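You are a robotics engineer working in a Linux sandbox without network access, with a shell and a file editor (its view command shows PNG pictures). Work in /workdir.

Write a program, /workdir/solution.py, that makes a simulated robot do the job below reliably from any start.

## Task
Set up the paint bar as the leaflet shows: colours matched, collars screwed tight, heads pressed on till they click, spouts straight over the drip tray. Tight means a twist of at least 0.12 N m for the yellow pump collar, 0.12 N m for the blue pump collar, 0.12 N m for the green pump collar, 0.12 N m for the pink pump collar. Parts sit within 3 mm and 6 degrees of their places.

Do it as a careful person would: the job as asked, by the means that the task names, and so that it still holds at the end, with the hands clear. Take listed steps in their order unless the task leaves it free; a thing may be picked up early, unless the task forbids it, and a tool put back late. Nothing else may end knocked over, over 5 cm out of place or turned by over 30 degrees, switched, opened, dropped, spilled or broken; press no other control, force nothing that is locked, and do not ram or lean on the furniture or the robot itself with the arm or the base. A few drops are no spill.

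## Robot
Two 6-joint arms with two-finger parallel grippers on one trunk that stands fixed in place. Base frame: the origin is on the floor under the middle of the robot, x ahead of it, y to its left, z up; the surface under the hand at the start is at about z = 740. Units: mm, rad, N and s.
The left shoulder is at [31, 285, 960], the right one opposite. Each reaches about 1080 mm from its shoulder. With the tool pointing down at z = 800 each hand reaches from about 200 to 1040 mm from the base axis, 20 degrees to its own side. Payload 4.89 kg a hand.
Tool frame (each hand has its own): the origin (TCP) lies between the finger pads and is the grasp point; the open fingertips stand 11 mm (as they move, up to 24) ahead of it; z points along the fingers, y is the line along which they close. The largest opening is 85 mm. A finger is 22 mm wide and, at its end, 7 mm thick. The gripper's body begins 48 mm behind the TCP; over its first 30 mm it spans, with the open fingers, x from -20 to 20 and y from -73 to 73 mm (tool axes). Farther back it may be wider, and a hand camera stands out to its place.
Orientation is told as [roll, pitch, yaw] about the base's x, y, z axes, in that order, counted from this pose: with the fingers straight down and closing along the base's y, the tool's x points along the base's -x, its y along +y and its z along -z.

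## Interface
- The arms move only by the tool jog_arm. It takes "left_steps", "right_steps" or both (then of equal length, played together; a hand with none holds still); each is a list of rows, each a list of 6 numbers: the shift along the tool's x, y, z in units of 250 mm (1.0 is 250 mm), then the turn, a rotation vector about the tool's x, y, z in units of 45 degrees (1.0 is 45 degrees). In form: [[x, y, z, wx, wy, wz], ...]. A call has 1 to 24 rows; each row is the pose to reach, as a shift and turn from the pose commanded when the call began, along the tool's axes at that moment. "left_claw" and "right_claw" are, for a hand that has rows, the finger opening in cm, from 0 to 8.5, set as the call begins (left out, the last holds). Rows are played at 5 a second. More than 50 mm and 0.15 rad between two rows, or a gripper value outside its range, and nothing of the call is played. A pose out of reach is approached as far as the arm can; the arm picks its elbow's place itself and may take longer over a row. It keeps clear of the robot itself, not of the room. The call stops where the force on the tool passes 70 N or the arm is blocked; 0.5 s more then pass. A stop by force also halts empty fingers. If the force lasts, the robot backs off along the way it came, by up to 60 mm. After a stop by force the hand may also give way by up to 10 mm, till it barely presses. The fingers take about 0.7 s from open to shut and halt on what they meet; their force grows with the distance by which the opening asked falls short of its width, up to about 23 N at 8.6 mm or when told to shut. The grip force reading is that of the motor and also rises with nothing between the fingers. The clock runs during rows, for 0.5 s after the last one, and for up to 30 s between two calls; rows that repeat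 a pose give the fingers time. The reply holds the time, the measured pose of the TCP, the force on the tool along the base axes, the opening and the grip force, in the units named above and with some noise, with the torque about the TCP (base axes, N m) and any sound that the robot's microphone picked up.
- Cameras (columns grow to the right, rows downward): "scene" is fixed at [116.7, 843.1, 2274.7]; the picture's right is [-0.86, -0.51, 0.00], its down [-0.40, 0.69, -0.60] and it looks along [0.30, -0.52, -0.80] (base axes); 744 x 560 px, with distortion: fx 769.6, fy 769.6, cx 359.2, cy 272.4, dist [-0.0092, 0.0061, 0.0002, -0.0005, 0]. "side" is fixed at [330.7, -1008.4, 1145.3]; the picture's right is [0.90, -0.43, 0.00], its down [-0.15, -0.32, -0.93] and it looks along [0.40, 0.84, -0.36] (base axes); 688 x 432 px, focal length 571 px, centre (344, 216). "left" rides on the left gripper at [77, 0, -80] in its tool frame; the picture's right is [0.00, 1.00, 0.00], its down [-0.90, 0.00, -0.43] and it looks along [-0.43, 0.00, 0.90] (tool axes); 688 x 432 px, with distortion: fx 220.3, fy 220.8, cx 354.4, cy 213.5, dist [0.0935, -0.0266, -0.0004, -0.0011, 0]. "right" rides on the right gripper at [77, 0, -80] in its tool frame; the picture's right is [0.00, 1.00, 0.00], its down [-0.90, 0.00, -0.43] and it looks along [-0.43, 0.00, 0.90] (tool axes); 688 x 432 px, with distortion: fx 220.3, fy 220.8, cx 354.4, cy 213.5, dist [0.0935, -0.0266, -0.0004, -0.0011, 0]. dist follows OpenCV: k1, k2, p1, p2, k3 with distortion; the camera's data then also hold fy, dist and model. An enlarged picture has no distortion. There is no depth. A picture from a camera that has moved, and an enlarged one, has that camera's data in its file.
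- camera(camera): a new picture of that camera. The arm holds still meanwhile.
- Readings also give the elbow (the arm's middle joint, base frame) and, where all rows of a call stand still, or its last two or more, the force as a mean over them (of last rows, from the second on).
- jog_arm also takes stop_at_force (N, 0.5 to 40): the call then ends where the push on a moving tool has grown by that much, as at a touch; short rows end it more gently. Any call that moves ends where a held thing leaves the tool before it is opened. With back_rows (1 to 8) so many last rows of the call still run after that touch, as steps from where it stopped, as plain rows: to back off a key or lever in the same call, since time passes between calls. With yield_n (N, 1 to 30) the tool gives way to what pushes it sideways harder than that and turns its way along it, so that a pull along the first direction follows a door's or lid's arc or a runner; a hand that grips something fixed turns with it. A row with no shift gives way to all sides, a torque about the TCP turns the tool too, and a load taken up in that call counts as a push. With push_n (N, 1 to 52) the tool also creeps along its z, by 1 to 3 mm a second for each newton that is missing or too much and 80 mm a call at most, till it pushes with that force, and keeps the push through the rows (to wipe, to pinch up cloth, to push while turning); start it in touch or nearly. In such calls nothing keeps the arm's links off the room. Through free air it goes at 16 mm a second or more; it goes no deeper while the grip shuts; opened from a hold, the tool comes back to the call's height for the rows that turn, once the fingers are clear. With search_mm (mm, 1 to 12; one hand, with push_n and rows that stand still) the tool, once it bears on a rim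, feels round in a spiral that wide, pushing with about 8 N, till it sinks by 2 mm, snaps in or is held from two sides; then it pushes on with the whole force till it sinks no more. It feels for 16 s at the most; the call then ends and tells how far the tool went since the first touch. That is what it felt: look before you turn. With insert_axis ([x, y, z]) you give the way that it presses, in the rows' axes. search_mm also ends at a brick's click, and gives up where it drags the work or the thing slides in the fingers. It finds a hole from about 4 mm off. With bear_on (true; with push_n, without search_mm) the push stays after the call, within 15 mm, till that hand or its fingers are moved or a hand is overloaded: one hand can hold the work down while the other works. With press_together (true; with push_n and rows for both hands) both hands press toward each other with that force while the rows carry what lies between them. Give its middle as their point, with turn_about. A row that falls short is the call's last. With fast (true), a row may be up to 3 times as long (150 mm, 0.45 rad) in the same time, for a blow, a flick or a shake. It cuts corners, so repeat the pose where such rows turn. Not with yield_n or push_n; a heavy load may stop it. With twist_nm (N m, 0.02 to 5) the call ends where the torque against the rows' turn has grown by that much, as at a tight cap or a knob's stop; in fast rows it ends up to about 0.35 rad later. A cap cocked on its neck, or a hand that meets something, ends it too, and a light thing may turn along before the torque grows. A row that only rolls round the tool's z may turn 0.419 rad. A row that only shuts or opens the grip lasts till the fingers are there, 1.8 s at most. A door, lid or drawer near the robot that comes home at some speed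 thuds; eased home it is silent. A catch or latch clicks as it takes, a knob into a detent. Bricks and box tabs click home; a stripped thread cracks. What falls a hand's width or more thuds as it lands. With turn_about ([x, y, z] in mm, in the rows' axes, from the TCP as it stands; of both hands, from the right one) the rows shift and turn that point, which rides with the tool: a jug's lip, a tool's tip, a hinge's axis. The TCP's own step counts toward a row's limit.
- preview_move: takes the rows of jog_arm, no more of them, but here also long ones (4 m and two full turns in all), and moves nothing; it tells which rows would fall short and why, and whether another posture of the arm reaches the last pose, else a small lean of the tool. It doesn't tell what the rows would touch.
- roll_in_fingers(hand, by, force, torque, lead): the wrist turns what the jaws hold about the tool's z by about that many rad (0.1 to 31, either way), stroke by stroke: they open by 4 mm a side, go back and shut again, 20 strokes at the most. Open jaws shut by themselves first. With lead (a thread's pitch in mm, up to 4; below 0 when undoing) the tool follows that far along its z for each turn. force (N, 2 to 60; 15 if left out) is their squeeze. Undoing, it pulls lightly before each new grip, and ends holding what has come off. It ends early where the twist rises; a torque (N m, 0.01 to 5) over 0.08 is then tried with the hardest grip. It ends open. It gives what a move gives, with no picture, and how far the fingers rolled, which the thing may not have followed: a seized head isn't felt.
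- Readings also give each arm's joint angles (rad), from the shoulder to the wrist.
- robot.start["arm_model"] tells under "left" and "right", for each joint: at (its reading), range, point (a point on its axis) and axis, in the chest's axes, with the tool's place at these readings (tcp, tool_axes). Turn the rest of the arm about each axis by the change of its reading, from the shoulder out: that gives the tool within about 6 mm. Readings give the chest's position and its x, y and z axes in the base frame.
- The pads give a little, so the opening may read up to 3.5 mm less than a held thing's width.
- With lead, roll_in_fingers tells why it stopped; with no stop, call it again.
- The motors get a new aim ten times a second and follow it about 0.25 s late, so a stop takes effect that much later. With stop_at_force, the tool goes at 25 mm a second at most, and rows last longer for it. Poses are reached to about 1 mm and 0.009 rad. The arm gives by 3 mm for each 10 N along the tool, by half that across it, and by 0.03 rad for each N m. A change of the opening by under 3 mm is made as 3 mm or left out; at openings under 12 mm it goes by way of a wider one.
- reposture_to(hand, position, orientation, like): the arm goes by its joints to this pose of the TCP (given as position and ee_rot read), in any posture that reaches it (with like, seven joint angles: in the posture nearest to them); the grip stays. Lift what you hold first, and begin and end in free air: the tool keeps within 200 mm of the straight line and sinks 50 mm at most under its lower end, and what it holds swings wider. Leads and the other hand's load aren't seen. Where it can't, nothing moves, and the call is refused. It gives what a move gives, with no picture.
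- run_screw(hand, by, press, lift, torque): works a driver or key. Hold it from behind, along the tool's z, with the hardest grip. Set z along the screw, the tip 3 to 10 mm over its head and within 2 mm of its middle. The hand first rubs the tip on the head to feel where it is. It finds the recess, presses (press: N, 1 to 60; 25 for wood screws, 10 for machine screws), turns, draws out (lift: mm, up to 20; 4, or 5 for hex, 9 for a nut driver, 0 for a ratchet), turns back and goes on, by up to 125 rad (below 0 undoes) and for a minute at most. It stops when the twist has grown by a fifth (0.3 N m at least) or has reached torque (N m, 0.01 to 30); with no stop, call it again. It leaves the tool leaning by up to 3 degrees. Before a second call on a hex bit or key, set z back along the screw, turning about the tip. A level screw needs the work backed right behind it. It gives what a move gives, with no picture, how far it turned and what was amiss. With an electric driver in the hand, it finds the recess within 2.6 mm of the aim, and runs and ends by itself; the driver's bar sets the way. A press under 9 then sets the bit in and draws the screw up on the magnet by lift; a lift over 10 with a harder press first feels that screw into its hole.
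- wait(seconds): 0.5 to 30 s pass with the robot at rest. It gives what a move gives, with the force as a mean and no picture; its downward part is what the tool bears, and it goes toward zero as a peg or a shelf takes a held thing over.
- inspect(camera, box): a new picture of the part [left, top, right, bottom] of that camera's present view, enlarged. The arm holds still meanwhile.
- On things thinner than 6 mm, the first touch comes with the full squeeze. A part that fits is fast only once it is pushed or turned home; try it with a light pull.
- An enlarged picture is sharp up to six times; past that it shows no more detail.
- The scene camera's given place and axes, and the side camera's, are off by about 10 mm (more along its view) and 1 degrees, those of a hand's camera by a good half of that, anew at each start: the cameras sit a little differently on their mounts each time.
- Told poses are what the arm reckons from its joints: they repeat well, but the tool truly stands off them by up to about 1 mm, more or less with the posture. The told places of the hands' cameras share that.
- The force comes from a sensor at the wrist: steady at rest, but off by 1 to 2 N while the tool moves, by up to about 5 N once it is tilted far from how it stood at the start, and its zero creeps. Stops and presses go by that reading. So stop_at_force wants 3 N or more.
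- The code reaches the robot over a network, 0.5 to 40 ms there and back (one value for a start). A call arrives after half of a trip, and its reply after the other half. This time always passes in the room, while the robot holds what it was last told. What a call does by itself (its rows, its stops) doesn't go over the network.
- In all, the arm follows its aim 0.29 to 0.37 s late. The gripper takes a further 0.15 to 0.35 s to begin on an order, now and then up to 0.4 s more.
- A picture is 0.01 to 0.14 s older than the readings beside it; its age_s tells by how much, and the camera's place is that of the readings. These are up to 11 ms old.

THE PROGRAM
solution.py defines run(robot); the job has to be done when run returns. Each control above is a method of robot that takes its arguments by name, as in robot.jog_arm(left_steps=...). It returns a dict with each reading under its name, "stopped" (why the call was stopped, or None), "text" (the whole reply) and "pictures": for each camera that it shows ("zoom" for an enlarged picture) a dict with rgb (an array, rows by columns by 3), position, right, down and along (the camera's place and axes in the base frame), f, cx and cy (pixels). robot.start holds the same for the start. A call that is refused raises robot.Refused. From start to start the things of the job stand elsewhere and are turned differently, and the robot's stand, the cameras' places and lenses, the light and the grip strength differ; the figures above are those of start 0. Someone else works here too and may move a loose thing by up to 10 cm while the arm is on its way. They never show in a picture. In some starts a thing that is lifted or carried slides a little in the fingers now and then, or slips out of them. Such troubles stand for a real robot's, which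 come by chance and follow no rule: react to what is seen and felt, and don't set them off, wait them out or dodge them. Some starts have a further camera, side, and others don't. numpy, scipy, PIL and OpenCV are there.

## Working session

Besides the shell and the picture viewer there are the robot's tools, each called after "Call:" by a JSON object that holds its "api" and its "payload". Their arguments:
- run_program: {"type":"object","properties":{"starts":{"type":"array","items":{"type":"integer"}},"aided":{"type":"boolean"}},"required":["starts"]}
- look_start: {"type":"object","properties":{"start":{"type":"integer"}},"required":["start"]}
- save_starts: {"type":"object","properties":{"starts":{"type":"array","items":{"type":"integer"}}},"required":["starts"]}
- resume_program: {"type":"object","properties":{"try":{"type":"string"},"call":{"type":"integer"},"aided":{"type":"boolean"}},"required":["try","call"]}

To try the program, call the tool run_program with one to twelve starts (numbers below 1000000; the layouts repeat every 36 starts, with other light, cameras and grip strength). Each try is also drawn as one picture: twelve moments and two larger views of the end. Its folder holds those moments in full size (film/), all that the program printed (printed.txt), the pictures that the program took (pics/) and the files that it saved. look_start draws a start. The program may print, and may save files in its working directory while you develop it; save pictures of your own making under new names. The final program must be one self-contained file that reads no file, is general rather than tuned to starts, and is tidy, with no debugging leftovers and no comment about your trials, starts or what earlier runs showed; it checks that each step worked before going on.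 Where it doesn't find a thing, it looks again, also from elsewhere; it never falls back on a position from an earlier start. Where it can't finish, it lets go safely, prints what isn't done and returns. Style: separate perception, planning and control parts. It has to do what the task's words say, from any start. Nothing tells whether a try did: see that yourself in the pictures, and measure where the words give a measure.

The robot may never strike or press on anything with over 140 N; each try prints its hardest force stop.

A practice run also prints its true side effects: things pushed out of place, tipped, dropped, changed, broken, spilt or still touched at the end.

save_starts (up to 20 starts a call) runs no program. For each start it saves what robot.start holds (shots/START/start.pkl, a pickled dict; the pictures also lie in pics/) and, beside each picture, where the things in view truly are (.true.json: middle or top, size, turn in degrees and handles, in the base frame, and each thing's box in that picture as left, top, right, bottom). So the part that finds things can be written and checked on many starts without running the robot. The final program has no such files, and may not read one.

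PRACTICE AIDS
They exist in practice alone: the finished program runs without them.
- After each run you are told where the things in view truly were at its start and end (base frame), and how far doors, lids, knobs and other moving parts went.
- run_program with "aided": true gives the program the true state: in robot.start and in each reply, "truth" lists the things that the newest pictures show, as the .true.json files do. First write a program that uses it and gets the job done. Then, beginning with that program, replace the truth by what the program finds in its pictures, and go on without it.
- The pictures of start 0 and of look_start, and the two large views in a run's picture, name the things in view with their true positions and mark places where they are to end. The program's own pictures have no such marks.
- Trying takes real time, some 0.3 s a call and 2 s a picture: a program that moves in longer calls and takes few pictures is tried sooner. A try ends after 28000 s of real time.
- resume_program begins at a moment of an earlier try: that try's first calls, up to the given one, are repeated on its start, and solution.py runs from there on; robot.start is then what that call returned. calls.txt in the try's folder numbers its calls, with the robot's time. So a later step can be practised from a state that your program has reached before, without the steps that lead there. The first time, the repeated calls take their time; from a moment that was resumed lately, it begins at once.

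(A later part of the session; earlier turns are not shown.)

```bash
cd /workdir && cat src/20_perception.py
```

```text
# ======================================================================================
# Perception: pictures, a coarse search by colour, and a fine fit of outlines to edges
# ======================================================================================

LOOKS = (None, "shiny", "table", "white", "wood", "dark") + COLOURS
HUES = {"yellow": (39, 64, 0.56), "blue": (200, 245, 0.33), "green": (80, 160, 0.27),
        "pink": (-45, 11, 0.2), "wood": (20, 48, 0.24)}
TOLD_MOUNT = frame((77, 0, -80)) @ turn("y", -25.49) @ turn("z", 90)


class Camera:
    """What has been learnt about one hand's camera: its colour cast and its true mounting."""

    def __init__(self, picture):
        self.lens = {key: picture.get(key) for key in ("f", "fy", "cx", "cy", "dist")}
        self.size = picture["rgb"].shape[1::-1]
        self.correction = EYE
        pixels = picture["rgb"].reshape(-1, 3)[::7].astype(float)
        top = pixels.max(1)
        grey = np.median(pixels[(np.ptp(pixels, axis=1) < 0.3 * top) & (top > 60) & (top < 200)], 0)
        self.gains = (grey.mean() / grey).astype(np.float32)

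    def box_round(self, tool, points):
        """The part of the picture, in its proportions, in which these points show."""
        local = carry(inv(tool @ TOLD_MOUNT @ self.correction), points)
        flat = np.clip(local[:, :2] / np.maximum(local[:, 2:], 20), -1.6, 1.6)
        k1, k2 = (0, 0) if self.lens["dist"] is None else self.lens["dist"][:2]
        square = np.minimum((flat ** 2).sum(1, keepdims=True), 2.5)
        pixels = flat * (1 + k1 * square + k2 * square ** 2) * self.lens["f"]
        pixels = np.clip(pixels + (self.lens["cx"], self.lens["cy"]), 0, self.size)
        size = np.array(self.size) * np.clip((np.ptp(pixels, axis=0) / self.size).max(), 0.2, 1)
        corner = np.clip((pixels.min(0) + pixels.max(0) - size) / 2, 0, self.size - size)
        return [int(v) for v in np.r_[corner, corner + size]]


class View:
    """One picture of a hand's camera, without distortion, with its pixels sorted by look."""

    def __init__(self, camera, picture, tool, gap):
        self.camera, self.tool, self.fingers = camera, tool, gripper(round(gap))
        self.f = picture["f"]
        self.matrix = np.array([[self.f, 0, picture["cx"]], [0, self.f, picture["cy"]], [0, 0, 1]])
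        rgb = picture["rgb"]
        if picture.get("dist") is not None:
            lens = self.matrix.copy()
            lens[1, 1] = picture["fy"]
            rgb = cv2.undistort(rgb, lens, np.array(picture["dist"]), None, self.matrix)
        left, _, right = np.linalg.svd(np.c_[picture["right"], picture["down"], picture["along"]])
        self.told = frame(picture["position"])
        self.told[:3, :3] = left @ right
        self.rgb = rgb
        self.zoom = self.f / camera.lens["f"]
        self.open = (cv2.erode(rgb.max(2), np.ones((5, 5))) > 0) & ~self.covered(
            [carry(tool, piece.corners) for piece in self.fingers.outlines], 2)
        self.looks = self.sort_pixels()

    @property
    def pose(self):
        return self.told @ self.camera.correction

    def project(self, points):
        """Pixels and depths of points."""
        local = carry(inv(self.pose), points)
        return local @ self.matrix[:2].T / np.maximum(local[..., 2:], 1), local[..., 2]

    def covered(self, clouds, margin):
        """Mask of the pixels within margin of the outlines of these convex point sets."""
        mask = np.zeros(self.rgb.shape[:2], np.uint8)
        for cloud in clouds:
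            pixels, depths = self.project(cloud)
            if depths.max() > 10:
                hull = cv2.convexHull(np.clip(pixels, -20000, 20000).round().astype(np.int32))
                cv2.fillConvexPoly(mask, hull, 1)
        return cv2.dilate(mask, np.ones((2 * int(margin) + 1,) * 2, np.uint8)) > 0

    def sort_pixels(self):
        balanced = cv2.GaussianBlur(self.rgb.astype(np.float32), (0, 0), 0.6) * self.camera.gains / 255
        hue, saturation, value = cv2.split(cv2.cvtColor(balanced, cv2.COLOR_RGB2HSV))
        hue = np.where(hue > 290, hue - 360, hue)
        grey = (saturation < 0.2) & (value > 0.17)
        level = np.median(value[grey & self.open]) if (grey & self.open).mean() > 0.05 else 0.5
        width = 2 * int(7 * self.zoom) + 1
        ground = cv2.morphologyEx(value, cv2.MORPH_OPEN, np.ones((width, width), np.uint8))
        brown = (hue > 5) & (hue < 38) & (saturation > 0.22) & (value > 0.07)
        masks = {"table": grey & self.open,
                 "white": self.open & (saturation < 0.22) & (value > 0.4) & (value > 0.8 * level)
                 & ((value > 1.3 * ground) | (value > min(1.45 * level, 0.8)))}
        for look in ("wood",) + COLOURS:
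            low, high, least = HUES[look]
            masks[look] = (hue > low) & (hue < high) & (saturation > least) & (value > 0.12)
        masks["pink"] &= value > 0.62 * level
        masks["dark"] = brown & (value < 0.9 * level) & (hue < 29) & ~masks["pink"]
        looks = np.zeros(value.shape, np.uint8)
        for look, mask in masks.items():
            looks[mask] = LOOKS.index(look)
        return looks

    def evidence(self, look, known):
        """Per pixel: +1 where this look shows and no known thing explains it, less on bare table."""
        clouds = []
        for body in known:
            if body.kind == "stand" and look in COLOURS:
                clouds += [carry(body.pose, patch) for patches in LABELS for patch in patches]
            elif (look == body.colour or body.kind == "leaflet" or look == "shiny" and body.kind != "stand"
                  or look == "white" and body.kind in ("bottle", "pump")
                  or look == "dark" and body.kind == "stand"):
                clouds += [carry(body.pose, piece.corners) for piece in body.shape.outlines]
        free = ~self.covered(clouds, 2 * self.zoom)
        bare = self.looks == LOOKS.index("table")
        if look == "shiny":
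            shade = np.log(cv2.GaussianBlur(self.rgb.min(2).astype(np.float32), (0, 0), 0.7 * self.zoom) + 20)
            kernel = np.ones((2 * int(2.5 * self.zoom) + 1,) * 2, np.uint8)
            ridge = cv2.morphologyEx(shade, cv2.MORPH_TOPHAT, kernel) * (self.looks <= LOOKS.index("white"))
            ridge = cv2.dilate(ridge * self.open, np.ones((2 * int(self.zoom) + 1,) * 2, np.uint8))
            return ((np.clip(ridge / 0.12, 0, 1.3) - 0.3) * (free & self.open)).astype(np.float32)
        shows = (self.looks == LOOKS.index(look)) & free
        return shows - np.float32(0.5 if look == "white" else 1.5) * bare

    def warp(self, image, origin, step, counts, height):
        """The image as it falls on a grid in the level plane of origin at this height."""
        local = inv(self.pose) @ origin
        mapping = self.matrix @ np.c_[local[:3, :2] * step, local[:3, 3] + local[:3, 2] * height]
        flat = cv2.warpPerspective(image, mapping, counts, flags=cv2.INTER_LINEAR | cv2.WARP_INVERSE_MAP)
        depth = mapping[2, 0] * np.arange(counts[0]) + mapping[2, 1] * np.arange(counts[1])[:, None]
        return flat * (depth > 20 - mapping[2, 2])


def ring(radius, z, count=8):
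    angles = np.arange(count) * 2 * np.pi / count
    return np.c_[radius * np.cos(angles), radius * np.sin(angles), np.full(count, z)]


def fence(half_x, half_y, z, count):
    ys, xs = np.linspace(-half_y, half_y, count), np.linspace(-half_x, half_x, 5)[1:-1]
    return np.r_[block((half_x, -half_x), ys, (z,)), block(xs, (half_y, -half_y), (z,))]


# Points of each thing, in groups of (look, weight, points). The very first point is its anchor;
# a group of negative weight lies just outside the thing.
MARKS = {
    "stand": [("wood", 1, np.r_[[(-6, 0, 12)], fence(66, 161, 4, 7), block((2, 66), (-161, 0, 161), (32,))]),
              ("wood", -0.4, fence(86, 181, 4, 7))],
    "holder": [("dark", 1, np.r_[[(0, 0, 76)], fence(20, 121, 76, 7), fence(32, 121, 4, 7)]),
               ("dark", -0.4, fence(44, 141, 76, 7))],
    "leaflet": [("white", 1, np.r_[[(-88, 0, 16)], block((-88,), np.linspace(-202, 202, 12), (16,)),
                                   block((-59,), (-202, 202), (80,)), block((-29,), (-202, 202), (144,))]),
                ("white", -0.4, np.r_[block((-112,), np.linspace(-200, 200, 7), (0,)),
                                      block((-88,), (-226, 226), (16,)), block((-59,), (-226, 226), (80,))])],
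    "bottle": [("paint", 1, np.r_[[(0, 0, 12)], block((-20, 20), (-20, 20), (4, 28, 56, 80)), ring(20, 4, 4)]),
               ("white", 0.15, ring(9, 96, 4))],
    "pump": [("paint", 1, np.r_[[(0, 0, 0)], ring(14, -7), ring(14, 7)]),
             ("white", 0.8, block((0,), (0,), (-76, -68, -60, -52, -44, -36, -28, 22, 27)))],
    "head": [("paint", 1, np.r_[[(0, 0, 12)], ring(9.5, 4, 6), ring(9.5, 16, 6),
                                block(np.linspace(20, 54, 7), (0,), (14,))])],
    "tray": [("shiny", 1, np.r_[[(22, 0, 20)], fence(22, 141, 20, 12)]), ("shiny", -0.3, fence(36, 154, 0, 12))],
}


def search(body, views, known, origin, half_size, stances, step=4.0, keep=3):
    """The best few poses of body among the stances, slid about in the level plane of origin."""
    looks = [body.colour if look == "paint" else look for look, _, _ in MARKS[body.kind]]
    cells = [np.round(carry(stances, points) / step).astype(int) for _, _, points in MARKS[body.kind]]
    anchors, every = cells[0][:, 0], np.concatenate(cells, 1)
    pad = np.abs(every - anchors[:, None])[..., :2].max() + 1
    counts = tuple(int(v) for v in 2 * np.array(half_size) // step + 2 * pad)
    corner = origin @ shift(*(-step * (np.array(counts) // 2)))
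    levels = np.unique(every[..., 2])
    volumes = {}
    for look in set(looks):
        images = [view.evidence(look, known) for view in views]
        volumes[look] = np.array([sum(view.warp(image, corner, step, counts, level * step)
                                      for view, image in zip(views, images)) for level in levels])
    offsets = [(np.searchsorted(levels, group[..., 2]) * counts[1] + group[..., 1] - anchors[:, 1:2])
               * counts[0] + group[..., 0] - anchors[:, :1] for group in cells]
    found = []
    for level in np.unique(anchors[:, 2]):
        inner = volumes[looks[0]][np.searchsorted(levels, level), pad:-pad, pad:-pad]
        best = np.argsort(-inner, axis=None)[:4000]
        rows, columns = np.array(np.unravel_index(best[inner.flat[best] > 0.3], inner.shape)) + pad
        seeds, chosen = rows * counts[0] + columns, np.flatnonzero(anchors[:, 2] == level)
        for batch in np.array_split(chosen, 1 + len(chosen) * len(seeds) // 20000) if len(seeds) else ():
            scores = sum(weight * volumes[look].ravel()[seeds[:, None] + offset[batch, None]].mean(-1)
                         for look, (_, weight, _), offset in zip(looks, MARKS[body.kind], offsets))
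            for k, score, i in zip(batch, scores.max(1), scores.argmax(1)):
                found.append((score, (np.array([columns[i], rows[i]]) - anchors[k, :2]) * step, k))
    poses = []
    for score, slide, k in sorted(found, key=lambda entry: -entry[0])[:400]:
        pose = corner @ shift(*slide) @ stances[k]
        if score > 0 and all(mismatch(body, pose, other) > 25 for other in poses):
            poses.append(pose)
            if len(poses) == keep:
                break
    return poses


SYMMETRIES = {"bottle": turn("z", np.arange(0, 360, 90)), "pump": turn("z", np.arange(0, 360, 15)),
              "tray": turn("z", [0, 180]), "holder": turn("z", [0, 180])}


def mismatch(body, first, second):
    """The largest distance between the same corners of body at two poses."""
    twins = carry(second @ SYMMETRIES.get(body.kind, EYE[None]), body.shape.box)
    return norm(twins - carry(first, body.shape.box), axis=-1).max(-1).min()


def most_alike(poses, pose):
    """The one of these poses that is turned least from pose."""
    return poses[np.argmax((poses[:, :3, :3] * pose[:3, :3]).sum((1, 2)))]


def hidden(eye, points, planes, margin):
    """Which points have one of these convex solids, grown by margin, between them and the eye."""
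    near = planes[..., :3] @ eye + planes[..., 3] - margin
    far = np.tensordot(points, planes[..., :3], (1, 2)) + planes[..., 3] - margin
    crossing = near / np.where(near == far, 1e-9, near - far)
    enter = np.where(far <= near, crossing, 0).max(-1)
    leave = np.where(far > near, crossing, 1).min(-1)
    return (np.maximum(enter, 0) < np.minimum(leave, 1)).any(-1)


Trace = namedtuple("Trace", "points pixels normals depths looks")


def trace(view, body, others, with_rims):
    """Points of the body's outline that this view should show, with their outward normals."""
    shape, eye = body.shape, carry(inv(body.pose), view.pose[:3, 3])[0]
    parts = [(piece.corners, piece) for piece in shape.outlines]
    parts += [(rim, None) for rim in shape.rims
              if not parts or with_rims and (eye[2] > rim[0, 2] + 20 if rim[0, 2] else eye[2] < -20)]
    points, tangents, looks = [], [], []
    for corners, piece in parts:
        local = carry(inv(along(eye, corners.mean(0))), corners)
        flat = (local[:, :2] / np.maximum(local[:, 2:], 5)).astype(np.float32)
        hull = cv2.convexHull(flat, returnPoints=False)[:, 0]
        loop, sides = corners[hull], corners[np.roll(hull, -1)] - corners[hull]
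        lengths = view.f * norm(flat[np.roll(hull, -1)] - flat[hull], axis=1)
        ends = np.cumsum(lengths)
        pitch = max(3, ends[-1] / 160)
        stations = np.arange(pitch / 2, ends[-1], pitch)
        k = np.searchsorted(ends, stations)
        spots = loop[k] + sides[k] * (1 - (ends[k] - stations) / lengths[k])[:, None]
        own = [other.planes for other in shape.outlines if other is not piece]
        seen = ~hidden(eye, spots, np.array(own), -0.3 if piece is None else 0.3) if own else k >= 0
        points.append(spots[seen])
        tangents.append(unit(sides[k])[seen])
        looks += [LOOKS.index(body.look_of(piece))] * seen.sum()
    points, tangents, looks = np.concatenate(points), np.concatenate(tangents), np.array(looks, int)
    world = carry(body.pose, points)
    pixels, depths = view.project(world)
    ahead = unit(view.project(carry(body.pose, points + 0.1 * tangents))[0] - pixels)
    seen = (depths > 20) & ((pixels > 5) & (pixels < np.array(view.rgb.shape[1::-1]) - 6)).all(1)
    shades = [(view.tool, view.fingers.planes[:len(view.fingers.outlines)], view.fingers)]
    for pose, planes, solid in shades + [(other.pose, other.shape.planes, other.shape) for other in others]:
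        local, source = carry(inv(pose), world[seen]), carry(inv(pose), view.pose[:3, 3])[0]
        near = ~((np.maximum(local, source) < solid.low - 2) | (np.minimum(local, source) > solid.high + 2)).any(1)
        if near.any():
            seen[np.flatnonzero(seen)[near]] = ~hidden(source, local[near], planes, 1.0)
    normals = np.c_[ahead[:, 1], -ahead[:, 0]]
    return Trace(points[seen], pixels[seen], normals[seen], depths[seen], looks[seen])
< truncated lines 262-397 >
...[EYE], -45, 45, 3)],
    "tray": [spun([EYE], 0, 360, 1.5), spun([shift(z=z) for z in (8, 16)], 0, 360, 1.5)],
    "bottle": [spun([EYE], 0, 90, 6),
               np.r_[spun([shift(z=z) for z in (8, 16, 36)], 0, 90, 6),
                     spun([shift(z=z) @ turn("y", lean) for z in (23, 35, 47, 59)
                           for lean in (60, 75, 90, 105)], 0, 360, 8)]],
    "pump": [spun([shift(z=z) @ turn("y", 88) for z in (16.5, 24.5)], 0, 360, 4),
             spun([shift(z=z) @ turn("y", lean) for z in range(16, 112, 4) for lean in range(0, 150, 8)
                   if -30 * np.cos(np.radians(lean)) < z > 80 * np.cos(np.radians(lean))], 0, 360, 8)],
    "head": [spun([EYE], 0, 360, 6),
             spun([shift(z=z) @ stance for z in (0, 8, 16, 36) for stance in [EYE] + FALLEN["head"]], 0, 360, 8)],
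}
WORK_AREA = (shift(780, 0, TABLE), (440, 700))
STAND_AREA = (shift(760, 0, TABLE), (320, 320))
SURE = {"stand": 0.45, "holder": 0.4, "leaflet": 0.3, "tray": 0.55, "bottle": 0.5, "pump": 0.45, "head": 0.5}


def misfit(body, others):
    """How far body hangs in the air, or how deep it lies in the table or in another thing."""
    skin = carry(body.pose, body.shape.skin)
    solid = [other for other in others if other.colour is None or other.colour != body.colour]
    touching = min(distances(skin[None], others, 20)[0], skin[:, 2].min() - TABLE)
    return max(touching, -distances(skin[None], solid, 20)[0], TABLE - skin[:, 2].min())


def propped(body, pose, degrees):
    """This pose of a head or a pump, with its thin end raised."""
    hinge = unit(np.cross(pose[:3, :3] @ body.shape.box.mean(0), UP))
    return frame(pose[:3, 3], hinge * np.radians(degrees)) @ frame(-pose[:3, 3]) @ pose


def spread_of(body):
    """How freely a body at its present pose may have shifted and turned."""
    if body.kind == "pump":
        return LYING if body.pose[2, 3] < TABLE + 19 else UNSETTLED
    return RESTING if body.pose[2, 3] < TABLE + 3 and body.pose[2, 2] > 0.998 else UNSETTLED


# A head has much the same outline when it is turned over.
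TURNED_OVER = shift(z=HEAD_HEIGHT) @ turn("x", 180)


def find(body, views, known, hints, origin, half_size):
    """Looks for body at the hinted poses and round origin; gives the best score and pose."""
    known = [other for other in known if other.name != body.name]
    radii = (14, 8, 5, 3) if body.kind == "leaflet" else COARSE

    def rated(start, handicap):
        trial = body.at(start)
        score, trial.pose = refine([trial], start, spread_of(trial), views, known, radii)
        return score - handicap - 0.03 * max(misfit(trial, known) - 2, 0), trial.pose

    tries = [(0.0, None)] + [rated(hint, 0) for hint in hints]
    for unusual, stances in enumerate(STANCES[body.kind]):
        if not unusual or best_of(tries)[0] < (0.82 if hints else SURE[body.kind] + 0.2):
            tries += [rated(pose, 0.05 * unusual) for pose in search(body, views, known, origin, half_size, stances)]
    pose = best_of(tries)[1]
    if pose is not None and body.kind == "head":
        tries.append(rated(pose @ TURNED_OVER, 0.05))
    if pose is not None and body.kind in ("head", "pump") and misfit(body.at(pose), known) > 2:
        tries += [rated(propped(body, pose, degrees), 0.05) for degrees in (12, 24, 36)]
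    return best_of(tries)


CALIBRATED = 0.7


def calibrate(camera, stand, views):
    """Learns the camera's mounting from its views of the stand; gives the agreement.

    The row of pockets also suits a stand that is shifted along it, so several starts are tried."""
    own, tries = [view for view in views if view.camera is camera], []
    for offset in sorted(product((0, -16, 16), (0, -22, 22, -44, 44)), key=norm):
        camera.correction, trial = EYE, stand.at(stand.pose @ shift(*offset))
        fit([trial], RESTING, own, [], (16, 12, 9, 6, 4, 3, 2, 1.5, 1.2), camera=camera)
        tries.append((agreement([trial], own, []), trial.pose, camera.correction))
        if tries[-1][0] > CALIBRATED:
            break
    score, stand.pose, camera.correction = best_of(tries)
    return score


def settled(body, pose):
    """The pose in which a fallen body rests on the table, if there is one near this pose."""
    for stance in FALLEN.get(body.kind, ()):
        spin = pose[:2, :3] @ stance[:2, :3].T
        rest = frame(rotvec=UP * np.arctan2(spin[1, 0] - spin[0, 1], spin.trace())) @ stance
        rest = shift(*carry(pose - rest, body.shape.box).mean(0)[:2], TABLE) @ rest
        if mismatch(body, pose, rest) < 5.5:
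            return rest
    return pose


def levelled(pose):
    """The same pose of a round thing, rolled about its axis till its y axis is level."""
    axis = pose[:3, 2]
    if abs(axis[2]) > 0.99:
        return pose
    across, level = unit(np.cross(UP, axis)), pose.copy()
    level[:3, :3] = np.c_[np.cross(across, axis), across, axis]
    return level


class Scene:
    """Everything that is known about the things on the table."""

    def __init__(self):
        self.stand, self.tray, self.room = Body("stand"), Body("tray"), Body("room")
        self.leaflet, self.holder = Body("leaflet"), Body("holder")
        self.bottles, self.pumps, self.heads = (
            {colour: Body(kind, colour) for colour in COLOURS} for kind in ("bottle", "pump", "head"))
        self.parts = [*self.bottles.values(), *self.pumps.values(), *self.heads.values(), self.tray]
        self.pockets = {}
        self.seated = []

    @property
    def known(self):
        bodies = [self.stand, self.room, self.leaflet, self.holder] + self.parts
        return [body for body in bodies if body.pose is not None]

    def others(self, body):
        return [other for other in self.known if other is not body]

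    def put(self, body, pose):
        """Notes a new pose; what is seated in the stand goes with it."""
        if body is self.stand and body.pose is not None:
            for part in self.seated:
                part.pose = pose @ inv(body.pose) @ part.pose
        pose = levelled(pose) if body.kind == "pump" else settled(body, pose)
        if body.kind in SYMMETRIES and body.pose is not None:
            pose = most_alike(pose @ SYMMETRIES[body.kind], body.pose)
        body.pose = pose

    def read_labels(self, views):
        """Gives each colour the pocket whose label shows it."""
        votes = np.zeros((len(LABELS), len(COLOURS)))
        for view, (k, patches) in product(views, enumerate(LABELS)):
            shown = view.looks[view.covered([carry(self.stand.pose, patches[0])], 0)]
            votes[k] += [(shown == LOOKS.index(colour)).sum() / (len(shown) + 10) for colour in COLOURS]
        self.pockets = {COLOURS[c]: k for k, c in zip(*linear_sum_assignment(-votes))}

    def group(self, body):
        """A body, with what moves when it does."""
        return [body] + (self.seated if body is self.stand else [])

    def locate(self, body, views, within=None, least=0.0):
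        """Searches for body, everywhere or within a distance of where it was; tells if it is found."""
        area = (shift(*body.pose[:2, 3], TABLE), (within, within)) if within else WORK_AREA
        hints = [] if body.pose is None else [body.pose]
        if hints and body in self.parts and self.base_of(body) in [self.stand] + self.seated:
            heights = {"pump": (0, 7, 13), "head": (0, 7.5), "tray": (0, 4)}.get(body.kind, (0,))
            turns = range(0, 360, 30) if body.kind == "head" else (0,)
            hints += [self.nearest_place(body) @ shift(z=height) @ turn("z", angle)
                      for height, angle in product(heights, turns)]
        if hints and body is self.tray:
            hints += list(body.pose @ shift(y=np.array([-16, -8, 8, 16])))
        scenery = [other for other in self.known if other not in self.group(body)[1:]]
        score, pose = find(body, views, scenery, hints, *area)
        if score < max(SURE[body.kind], least):
            return False
        self.put(body, pose)
        return True

    def confirm(self, body, view, spread=None):
        """Refines the pose of body from one view; gives the agreement, or 0 if it is not about there."""
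        group, on_stem = self.group(body), body.kind == "head" and spread is not None
        if body is self.stand or spread is UNMOVED:
            score, pose = refine(group, body.pose, UNMOVED, [view], self.known, NEAR)
            if score < 0.7 and body is self.stand:
                moved, shifted = refine(group, body.pose, RESTING, [view], self.known, FINE)
                score, pose = (moved, shifted) if moved > max(score + 0.15, 0.55) else (score, pose)
        elif spread is PUT_LEVEL:
            # The tray's bright wall can pass for a raised rim, so its very place is tried as well.
            score, pose = best_of([refine(group, self.nearest_place(body), IN_RECESS, [view], self.known, FINE[1:]),
                                   refine(group, body.pose, spread, [view], self.known, FINE)])
        else:
            starts = body.pose @ SWIVELS if on_stem else [body.pose]
            score, pose = best_of(refine(group, start, spread or spread_of(body), [view], self.known, FINE)
                                  for start in starts)
        if score < SURE[body.kind] + (0.03 if on_stem else -0.05):
            return 0.0
        self.put(body, pose)
        return score

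    def note_turned_over(self, head, view):
        """Notes and tells whether a close view shows the head the other way up than it was thought to lie."""
        (score, _), (better, pose) = (refine([head], start, spread_of(head.at(start)), [view], self.known, FINE)
                                      for start in (head.pose, head.pose @ TURNED_OVER))
        if better > score + 0.04:
            self.put(head, pose)
        return better > score + 0.04

    def keeps_its_line(self, tray, view):
        """Whether a close view, in which the ends hardly show, has the tray's long sides where they were."""
        score, pose = refine([tray], tray.pose, spread_of(tray), [view], self.known, FINE)
        moved = twist_of(inv(tray.pose) @ pose)
        return score > 0.45 and abs(moved[0]) < 6 and abs(moved[5]) < 0.05

    def follow(self, body, view):
        """Checks in one view whether body has stayed or been moved nearby; tells if it is seen."""
        score = self.confirm(body, view)
        if body is self.tray:
            return self.locate(body, [view], 140, score + 0.04) or score > 0
        return score > 0.7 or self.locate(body, [view], 140, score + 0.1) or score > 0

    def follow_moves(self, view, besides):
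        """Finds other loose things again that this view should show and does not; tells if any has moved."""
        moved = False
        for body in [self.stand, self.holder] + self.parts:
            if body.pose is None or body in self.seated or body is besides:
                continue
            group, before = self.group(body), body.pose
            shown = sum((line.depths < 400).sum() for _, _, line in traces(group, [view], self.known, False))
            if shown > 40 and agreement(group, [view], self.known) < 0.3 and not self.confirm(body, view):
                self.locate(body, [view], 140, SURE[body.kind] + 0.15)
            moved |= mismatch(body, before, body.pose) > 6
        return moved

    def in_hand(self, body, view, held):
        """The pose of a held body in the tool frame, given the one that it had."""
        def refined(slip, spread, radii):
            return refine([body], view.tool @ slip @ held, spread, [view], self.known, radii, view.tool)

        score, pose = refined(EYE, GRIPPED, FINE[1:])
        if body.kind == "pump":
            # The collar looks much the same at any tilt, so even a slight gain tells of a slip.
            better, tilted = refined(inv(view.tool) @ pose @ inv(held), SLIPPED, FINE)
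            if better > max(score + 0.03, 0.55):
                score, pose = better, tilted
        if score < 0.8:
            pads = held[:3, 3] * (1, 0, 1) if body.kind in ("pump", "head") else UP * 12
            slips = [frame(pads + (x, 0, z)) @ turn("y", angle) @ frame(-pads) for x, z, angle in
                     product((0, -10, 10), range(0, 41 if body.kind == "bottle" else 11, 10), (0, -20, 20))]
            spread = SLIPPED
            if body.kind == "head":
                slips, spread = [slip @ held @ swivel @ inv(held) for slip in slips for swivel in SWIVELS[:5]], ROLLED
            better, slipped = best_of(refined(slip, spread, (8,) + FINE) for slip in slips)
            if better > max(score + 0.1, 0.55):
                score, pose = better, slipped
        return inv(view.tool) @ pose if score > 0.45 else held

    def base_of(self, part):
        """The body that this part is fitted to."""
        return {"pump": self.bottles, "head": self.pumps}.get(part.kind, {}).get(part.colour, self.stand)

    def places(self, part):
        """The poses, all alike, at which a part belongs."""
        base = self.base_of(part).pose
        if part.kind == "bottle":
            seat = base @ shift(POCKET_X, POCKET_YS[self.pockets[part.colour]], POCKET_FLOOR)
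        elif part.kind == "tray":
            seat = base @ shift(RECESS_X, 0, RECESS_FLOOR)
        else:
            seat = frame(carry(base, UP * (COLLAR_SEAT if part.kind == "pump" else HEAD_SEAT))[0])
            seat[:3, :3] = (self.stand.pose @ turn("z", 180))[:3, :3]
        return seat @ SYMMETRIES.get(part.kind, EYE[None])

    def nearest_place(self, part):
        return most_alike(self.places(part), part.pose)

    def misplacement(self, part):
        """How far a part is beside its place and above it, in mm, and how it leans and is turned, in degrees."""
        error = twist_of(inv(self.nearest_place(part)) @ part.pose)
        lean = angle_between(part.pose[:3, 2], UP)
        return norm(error[:2]), error[2], lean, 0.0 if part.kind == "pump" else np.degrees(abs(error[5]))

    def note_seating(self, part):
        """Notes and tells whether a part stands at its place, so that it need not be carried again."""
        base = self.base_of(part)
        limits = {"pump": (6, 17, 25, 180), "head": (4, 10.5, 15, 180)}.get(part.kind, (2.4, 2.6, 4, 4))
        seated = (base is self.stand or base in self.seated) and (np.abs(self.misplacement(part)) <= limits).all()
        self.seated = [other for other in self.seated if other is not part] + [part] * bool(seated)
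        if seated and part.kind in ("bottle", "tray"):
            part.pose = self.nearest_place(part)
        return seated

    def when_finished(self):
        """The bodies as they will stand once the job is done."""
        future = Scene()
        future.pockets = self.pockets
        for name in ("stand", "room", "leaflet", "holder"):
            getattr(future, name).pose = getattr(self, name).pose
        for part in future.parts:
            part.pose = future.places(part)[0]
        return future.known
```

```bash
cd /workdir && sed -n 260,400p src/20_perception.py
```

```text
    normals = np.c_[ahead[:, 1], -ahead[:, 0]]
    return Trace(points[seen], pixels[seen], normals[seen], depths[seen], looks[seen])


def find_edges(view, line, radius):
    """How far out along each normal the picture has an edge, in pixels, and what that edge is worth.

    An edge at which the expected look ends is worth 1, any other less, and no edge nothing."""
    reach = np.maximum(radius * view.f / line.depths, 1.5)
    steps = np.arange(-np.ceil(reach.max()) - 4, np.ceil(reach.max()) + 4.1, 0.5)
    spots = (line.pixels[:, None] + line.normals[:, None] * steps[:, None]).astype(np.float32)
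    sideways = (line.normals[:, None, ::-1] * (1, -1)).astype(np.float32)
    profile = sum(cv2.remap(view.rgb, spots + k * sideways, None, cv2.INTER_LINEAR, None,
                            cv2.BORDER_REPLICATE).astype(np.float32) for k in (-1, 0, 1)) / 3
    slope = 2 * norm(gaussian_filter1d(profile, 1.6, axis=1, order=1), axis=2)
    shiny = line.looks == LOOKS.index("shiny")
    width = max(1.6, 1.4 * view.f / line.depths.mean())
    slope[shiny] = -2 * width ** 2 * gaussian_filter1d(profile[shiny].mean(2), width, axis=1, order=2)
    alike = cv2.remap(view.looks, spots, None, cv2.INTER_NEAREST) == line.looks[:, None]
    inside = np.any([np.roll(alike, k, 1) for k in (2, 4, 6)], 0)
    outside = np.any([np.roll(~alike, -k, 1) for k in (2, 4, 6)], 0)
    worth = np.where((inside & outside) | (shiny | (line.looks == 0))[:, None], 1, 0.5 * (radius <= 3))
    worth *= (slope >= np.roll(slope, 1, 1)) & (slope > np.roll(slope, -1, 1)) & (slope > 2.5)
    worth *= np.abs(steps) <= reach[:, None]
    k = np.argmax(worth * np.sqrt(np.abs(slope)) * np.exp(-0.5 * (steps / reach[:, None]) ** 2), 1)
    rows = np.arange(len(k))
    before, peak, after = slope[rows, k - 1], slope[rows, k], slope[rows, k + 1]
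    bend = np.minimum(before - 2 * peak + after, -1e-6)
    return steps[k] + np.clip(0.25 * (before - after) / bend, -0.5, 0.5), worth[rows, k]


def traces(bodies, views, scenery, with_rims):
    """Yields view, body and trace for each of the bodies that shows in each of the views."""
    names = [body.name for body in bodies]
    present = bodies + [other for other in scenery if other.name not in names]
    for view, body in product(views, bodies):
        line = trace(view, body, [other for other in present if other is not body], with_rims)
        if len(line.points):
            yield view, body, line


# Spreads: how far a thing may be from where it is thought to be, as three shifts and three turns.
RESTING = (8, 8, 0.3, 0.002, 0.002, 0.15)
LYING = (5, 5, 1, 0.1, 0.1, 0.1)
UNSETTLED = (6, 6, 3, 0.15, 0.15, 0.15)
UNMOVED = (0.6, 0.6, 0.3, 0.002, 0.002, 0.004)
JUST_PUT = (2, 2, 3, 0.04, 0.04, 0.1)
PUT_LEVEL = (2, 2, 3, 0.01, 0.01, 0.02)
IN_RECESS = (1.5, 1.5, 0.3, 0.002, 0.002, 0.005)
SWIVELLED = (0.8, 0.8, 0.8, 0.01, 0.01, 0.2)
GRIPPED = (1.5, 0.6, 1.5, 0.01, 0.02, 0.01)
SLIPPED = (4, 0.8, 4, 0.015, 0.15, 0.015)
MOUNTING = (4, 4, 7, 0.012, 0.012, 0.012)
ROLLED = (4, 0.8, 4, 0.08, 0.15, 0.08)
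EDGE_SCATTER = 0.8
# A spout is hard to see against a bottle of its own colour, so it is tried in several directions.
SWIVELS = turn("z", [0, -6, 6, -12, 12, -19, 19])
# Search radii of the rounds of a fit.
COARSE, NEAR, FINE = (5, 3, 2, 1.2), (2, 1.2, 0.7), (5, 3, 1.6, 0.9, 0.6)


def fit(bodies, spread, views, scenery, radii=COARSE, axes=EYE, camera=None):
    """Moves the bodies as one, and the camera's mounting if one is given, till outlines lie on edges."""
    prior = bodies[0].pose
    stiffness = np.zeros((12, 12))
    stiffness[:6, :6] = np.kron(np.eye(2), axes[:3, :3].T) / np.array(spread)[:, None]
    stiffness[6:, 6:] = np.diag(1 / np.array(MOUNTING))
    for radius in radii:
        matches = []
        for view, body, line in traces(bodies, views, scenery, radius <= 3):
            offsets, worth = find_edges(view, line, radius)
            trust = worth * min(1, np.sqrt(60 / max(worth.sum(), 1)))
            trust = trust / np.maximum(EDGE_SCATTER * view.f / line.depths, 1)
            matches.append((view, body, line, line.pixels + line.normals * offsets[:, None], trust))
        for _ in range(4):
            centre = bodies[0].pose[:3, 3]
            strayed = np.r_[centre - prior[:3, 3], twist_of(bodies[0].pose @ inv(prior))[3:],
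                            twist_of(camera.correction if camera else EYE)]
            rows, errors = [stiffness], [stiffness @ strayed]
            for view, body, line, targets, trust in matches:
                world, eye = carry(body.pose, line.points), view.pose
                pixels, depths = view.project(world)
                error = ((pixels - targets) * line.normals).sum(1)
                slope = np.c_[line.normals * view.f, -((pixels - view.matrix[:2, 2]) * line.normals).sum(1)]
                slope /= depths[:, None]
                pull = slope @ eye[:3, :3].T
                mounting = -np.c_[slope, np.cross(carry(inv(eye), world), slope)] * (view.camera is camera)
                weight = trust / np.hypot(1, error / np.maximum(0.3 * radius * view.f / depths, 0.5))
                rows.append(np.c_[pull, np.cross(world - centre, pull), mounting] * weight[:, None])
                errors.append(error * weight)
            rows, errors = np.concatenate(rows), np.concatenate(errors)
            move, rotvec, *remount = -np.linalg.solve(rows.T @ rows, rows.T @ errors).reshape(4, 3)
            for body in bodies:
                body.pose = frame(centre + move, rotvec) @ frame(-centre) @ body.pose
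            if camera:
                camera.correction = camera.correction @ frame(*remount)


def agreement(bodies, views, scenery):
    """The share of the bodies' outlines, as far as they should show, that lies on edges."""
    hits, length = 0.0, 0.0
    for view, _, line in traces(bodies, views, scenery, True):
        offsets, worth = find_edges(view, line, 2.5)
        hits += worth[np.abs(offsets) < np.maximum(0.9 * view.f / line.depths, 1.0)].sum()
        length += len(offsets)
    return hits / (length + 10)


def refine(bodies, start, spread, views, scenery, radii, axes=EYE):
    """Fits copies of the bodies, beginning with the first at start; gives the agreement and its pose."""
    trial = [body.at(start @ inv(bodies[0].pose) @ body.pose) for body in bodies]
    fit(trial, spread, views, scenery, radii, axes)
    return agreement(trial, views, scenery), trial[0].pose


def best_of(entries):
    """The entry with the highest first item."""
    return max(entries, key=lambda entry: entry[0])


def spun(poses, start, stop, step):
    """Each of these poses at a range of turns about the vertical."""
    return (turn("z", np.arange(start, stop, step))[:, None] @ np.array(poses)).reshape(-1, 4, 4)


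def resting(up, height):
    """The pose in which this direction of a thing points up and its origin is this high."""
    return shift(z=height) @ inv(along((0, 0, 0), up))


FALLEN = {"head": [resting((-0.157, side, -0.05), 12.3) for side in (0.985, -0.985)]
          + [resting(-UP, HEAD_HEIGHT)],
          "bottle": list(resting((1, 0, 0), 23) @ SYMMETRIES["bottle"])}
# How each thing may lie on the table: first the usual ways, then those after a fall.
STANCES = {
    "stand": [spun([EYE], -80, 80, 3)],
    "holder": [spun([EYE], 0, 180, 3)],
    "leaflet": [spun([EYE], -45, 45, 3)],
    "tray": [spun([EYE], 0, 360, 1.5), spun([shift(z=z) for z in (8, 16)], 0, 360, 1.5)],
    "bottle": [spun([EYE], 0, 90, 6),
               np.r_[spun([shift(z=z) for z in (8, 16, 36)], 0, 90, 6),
```

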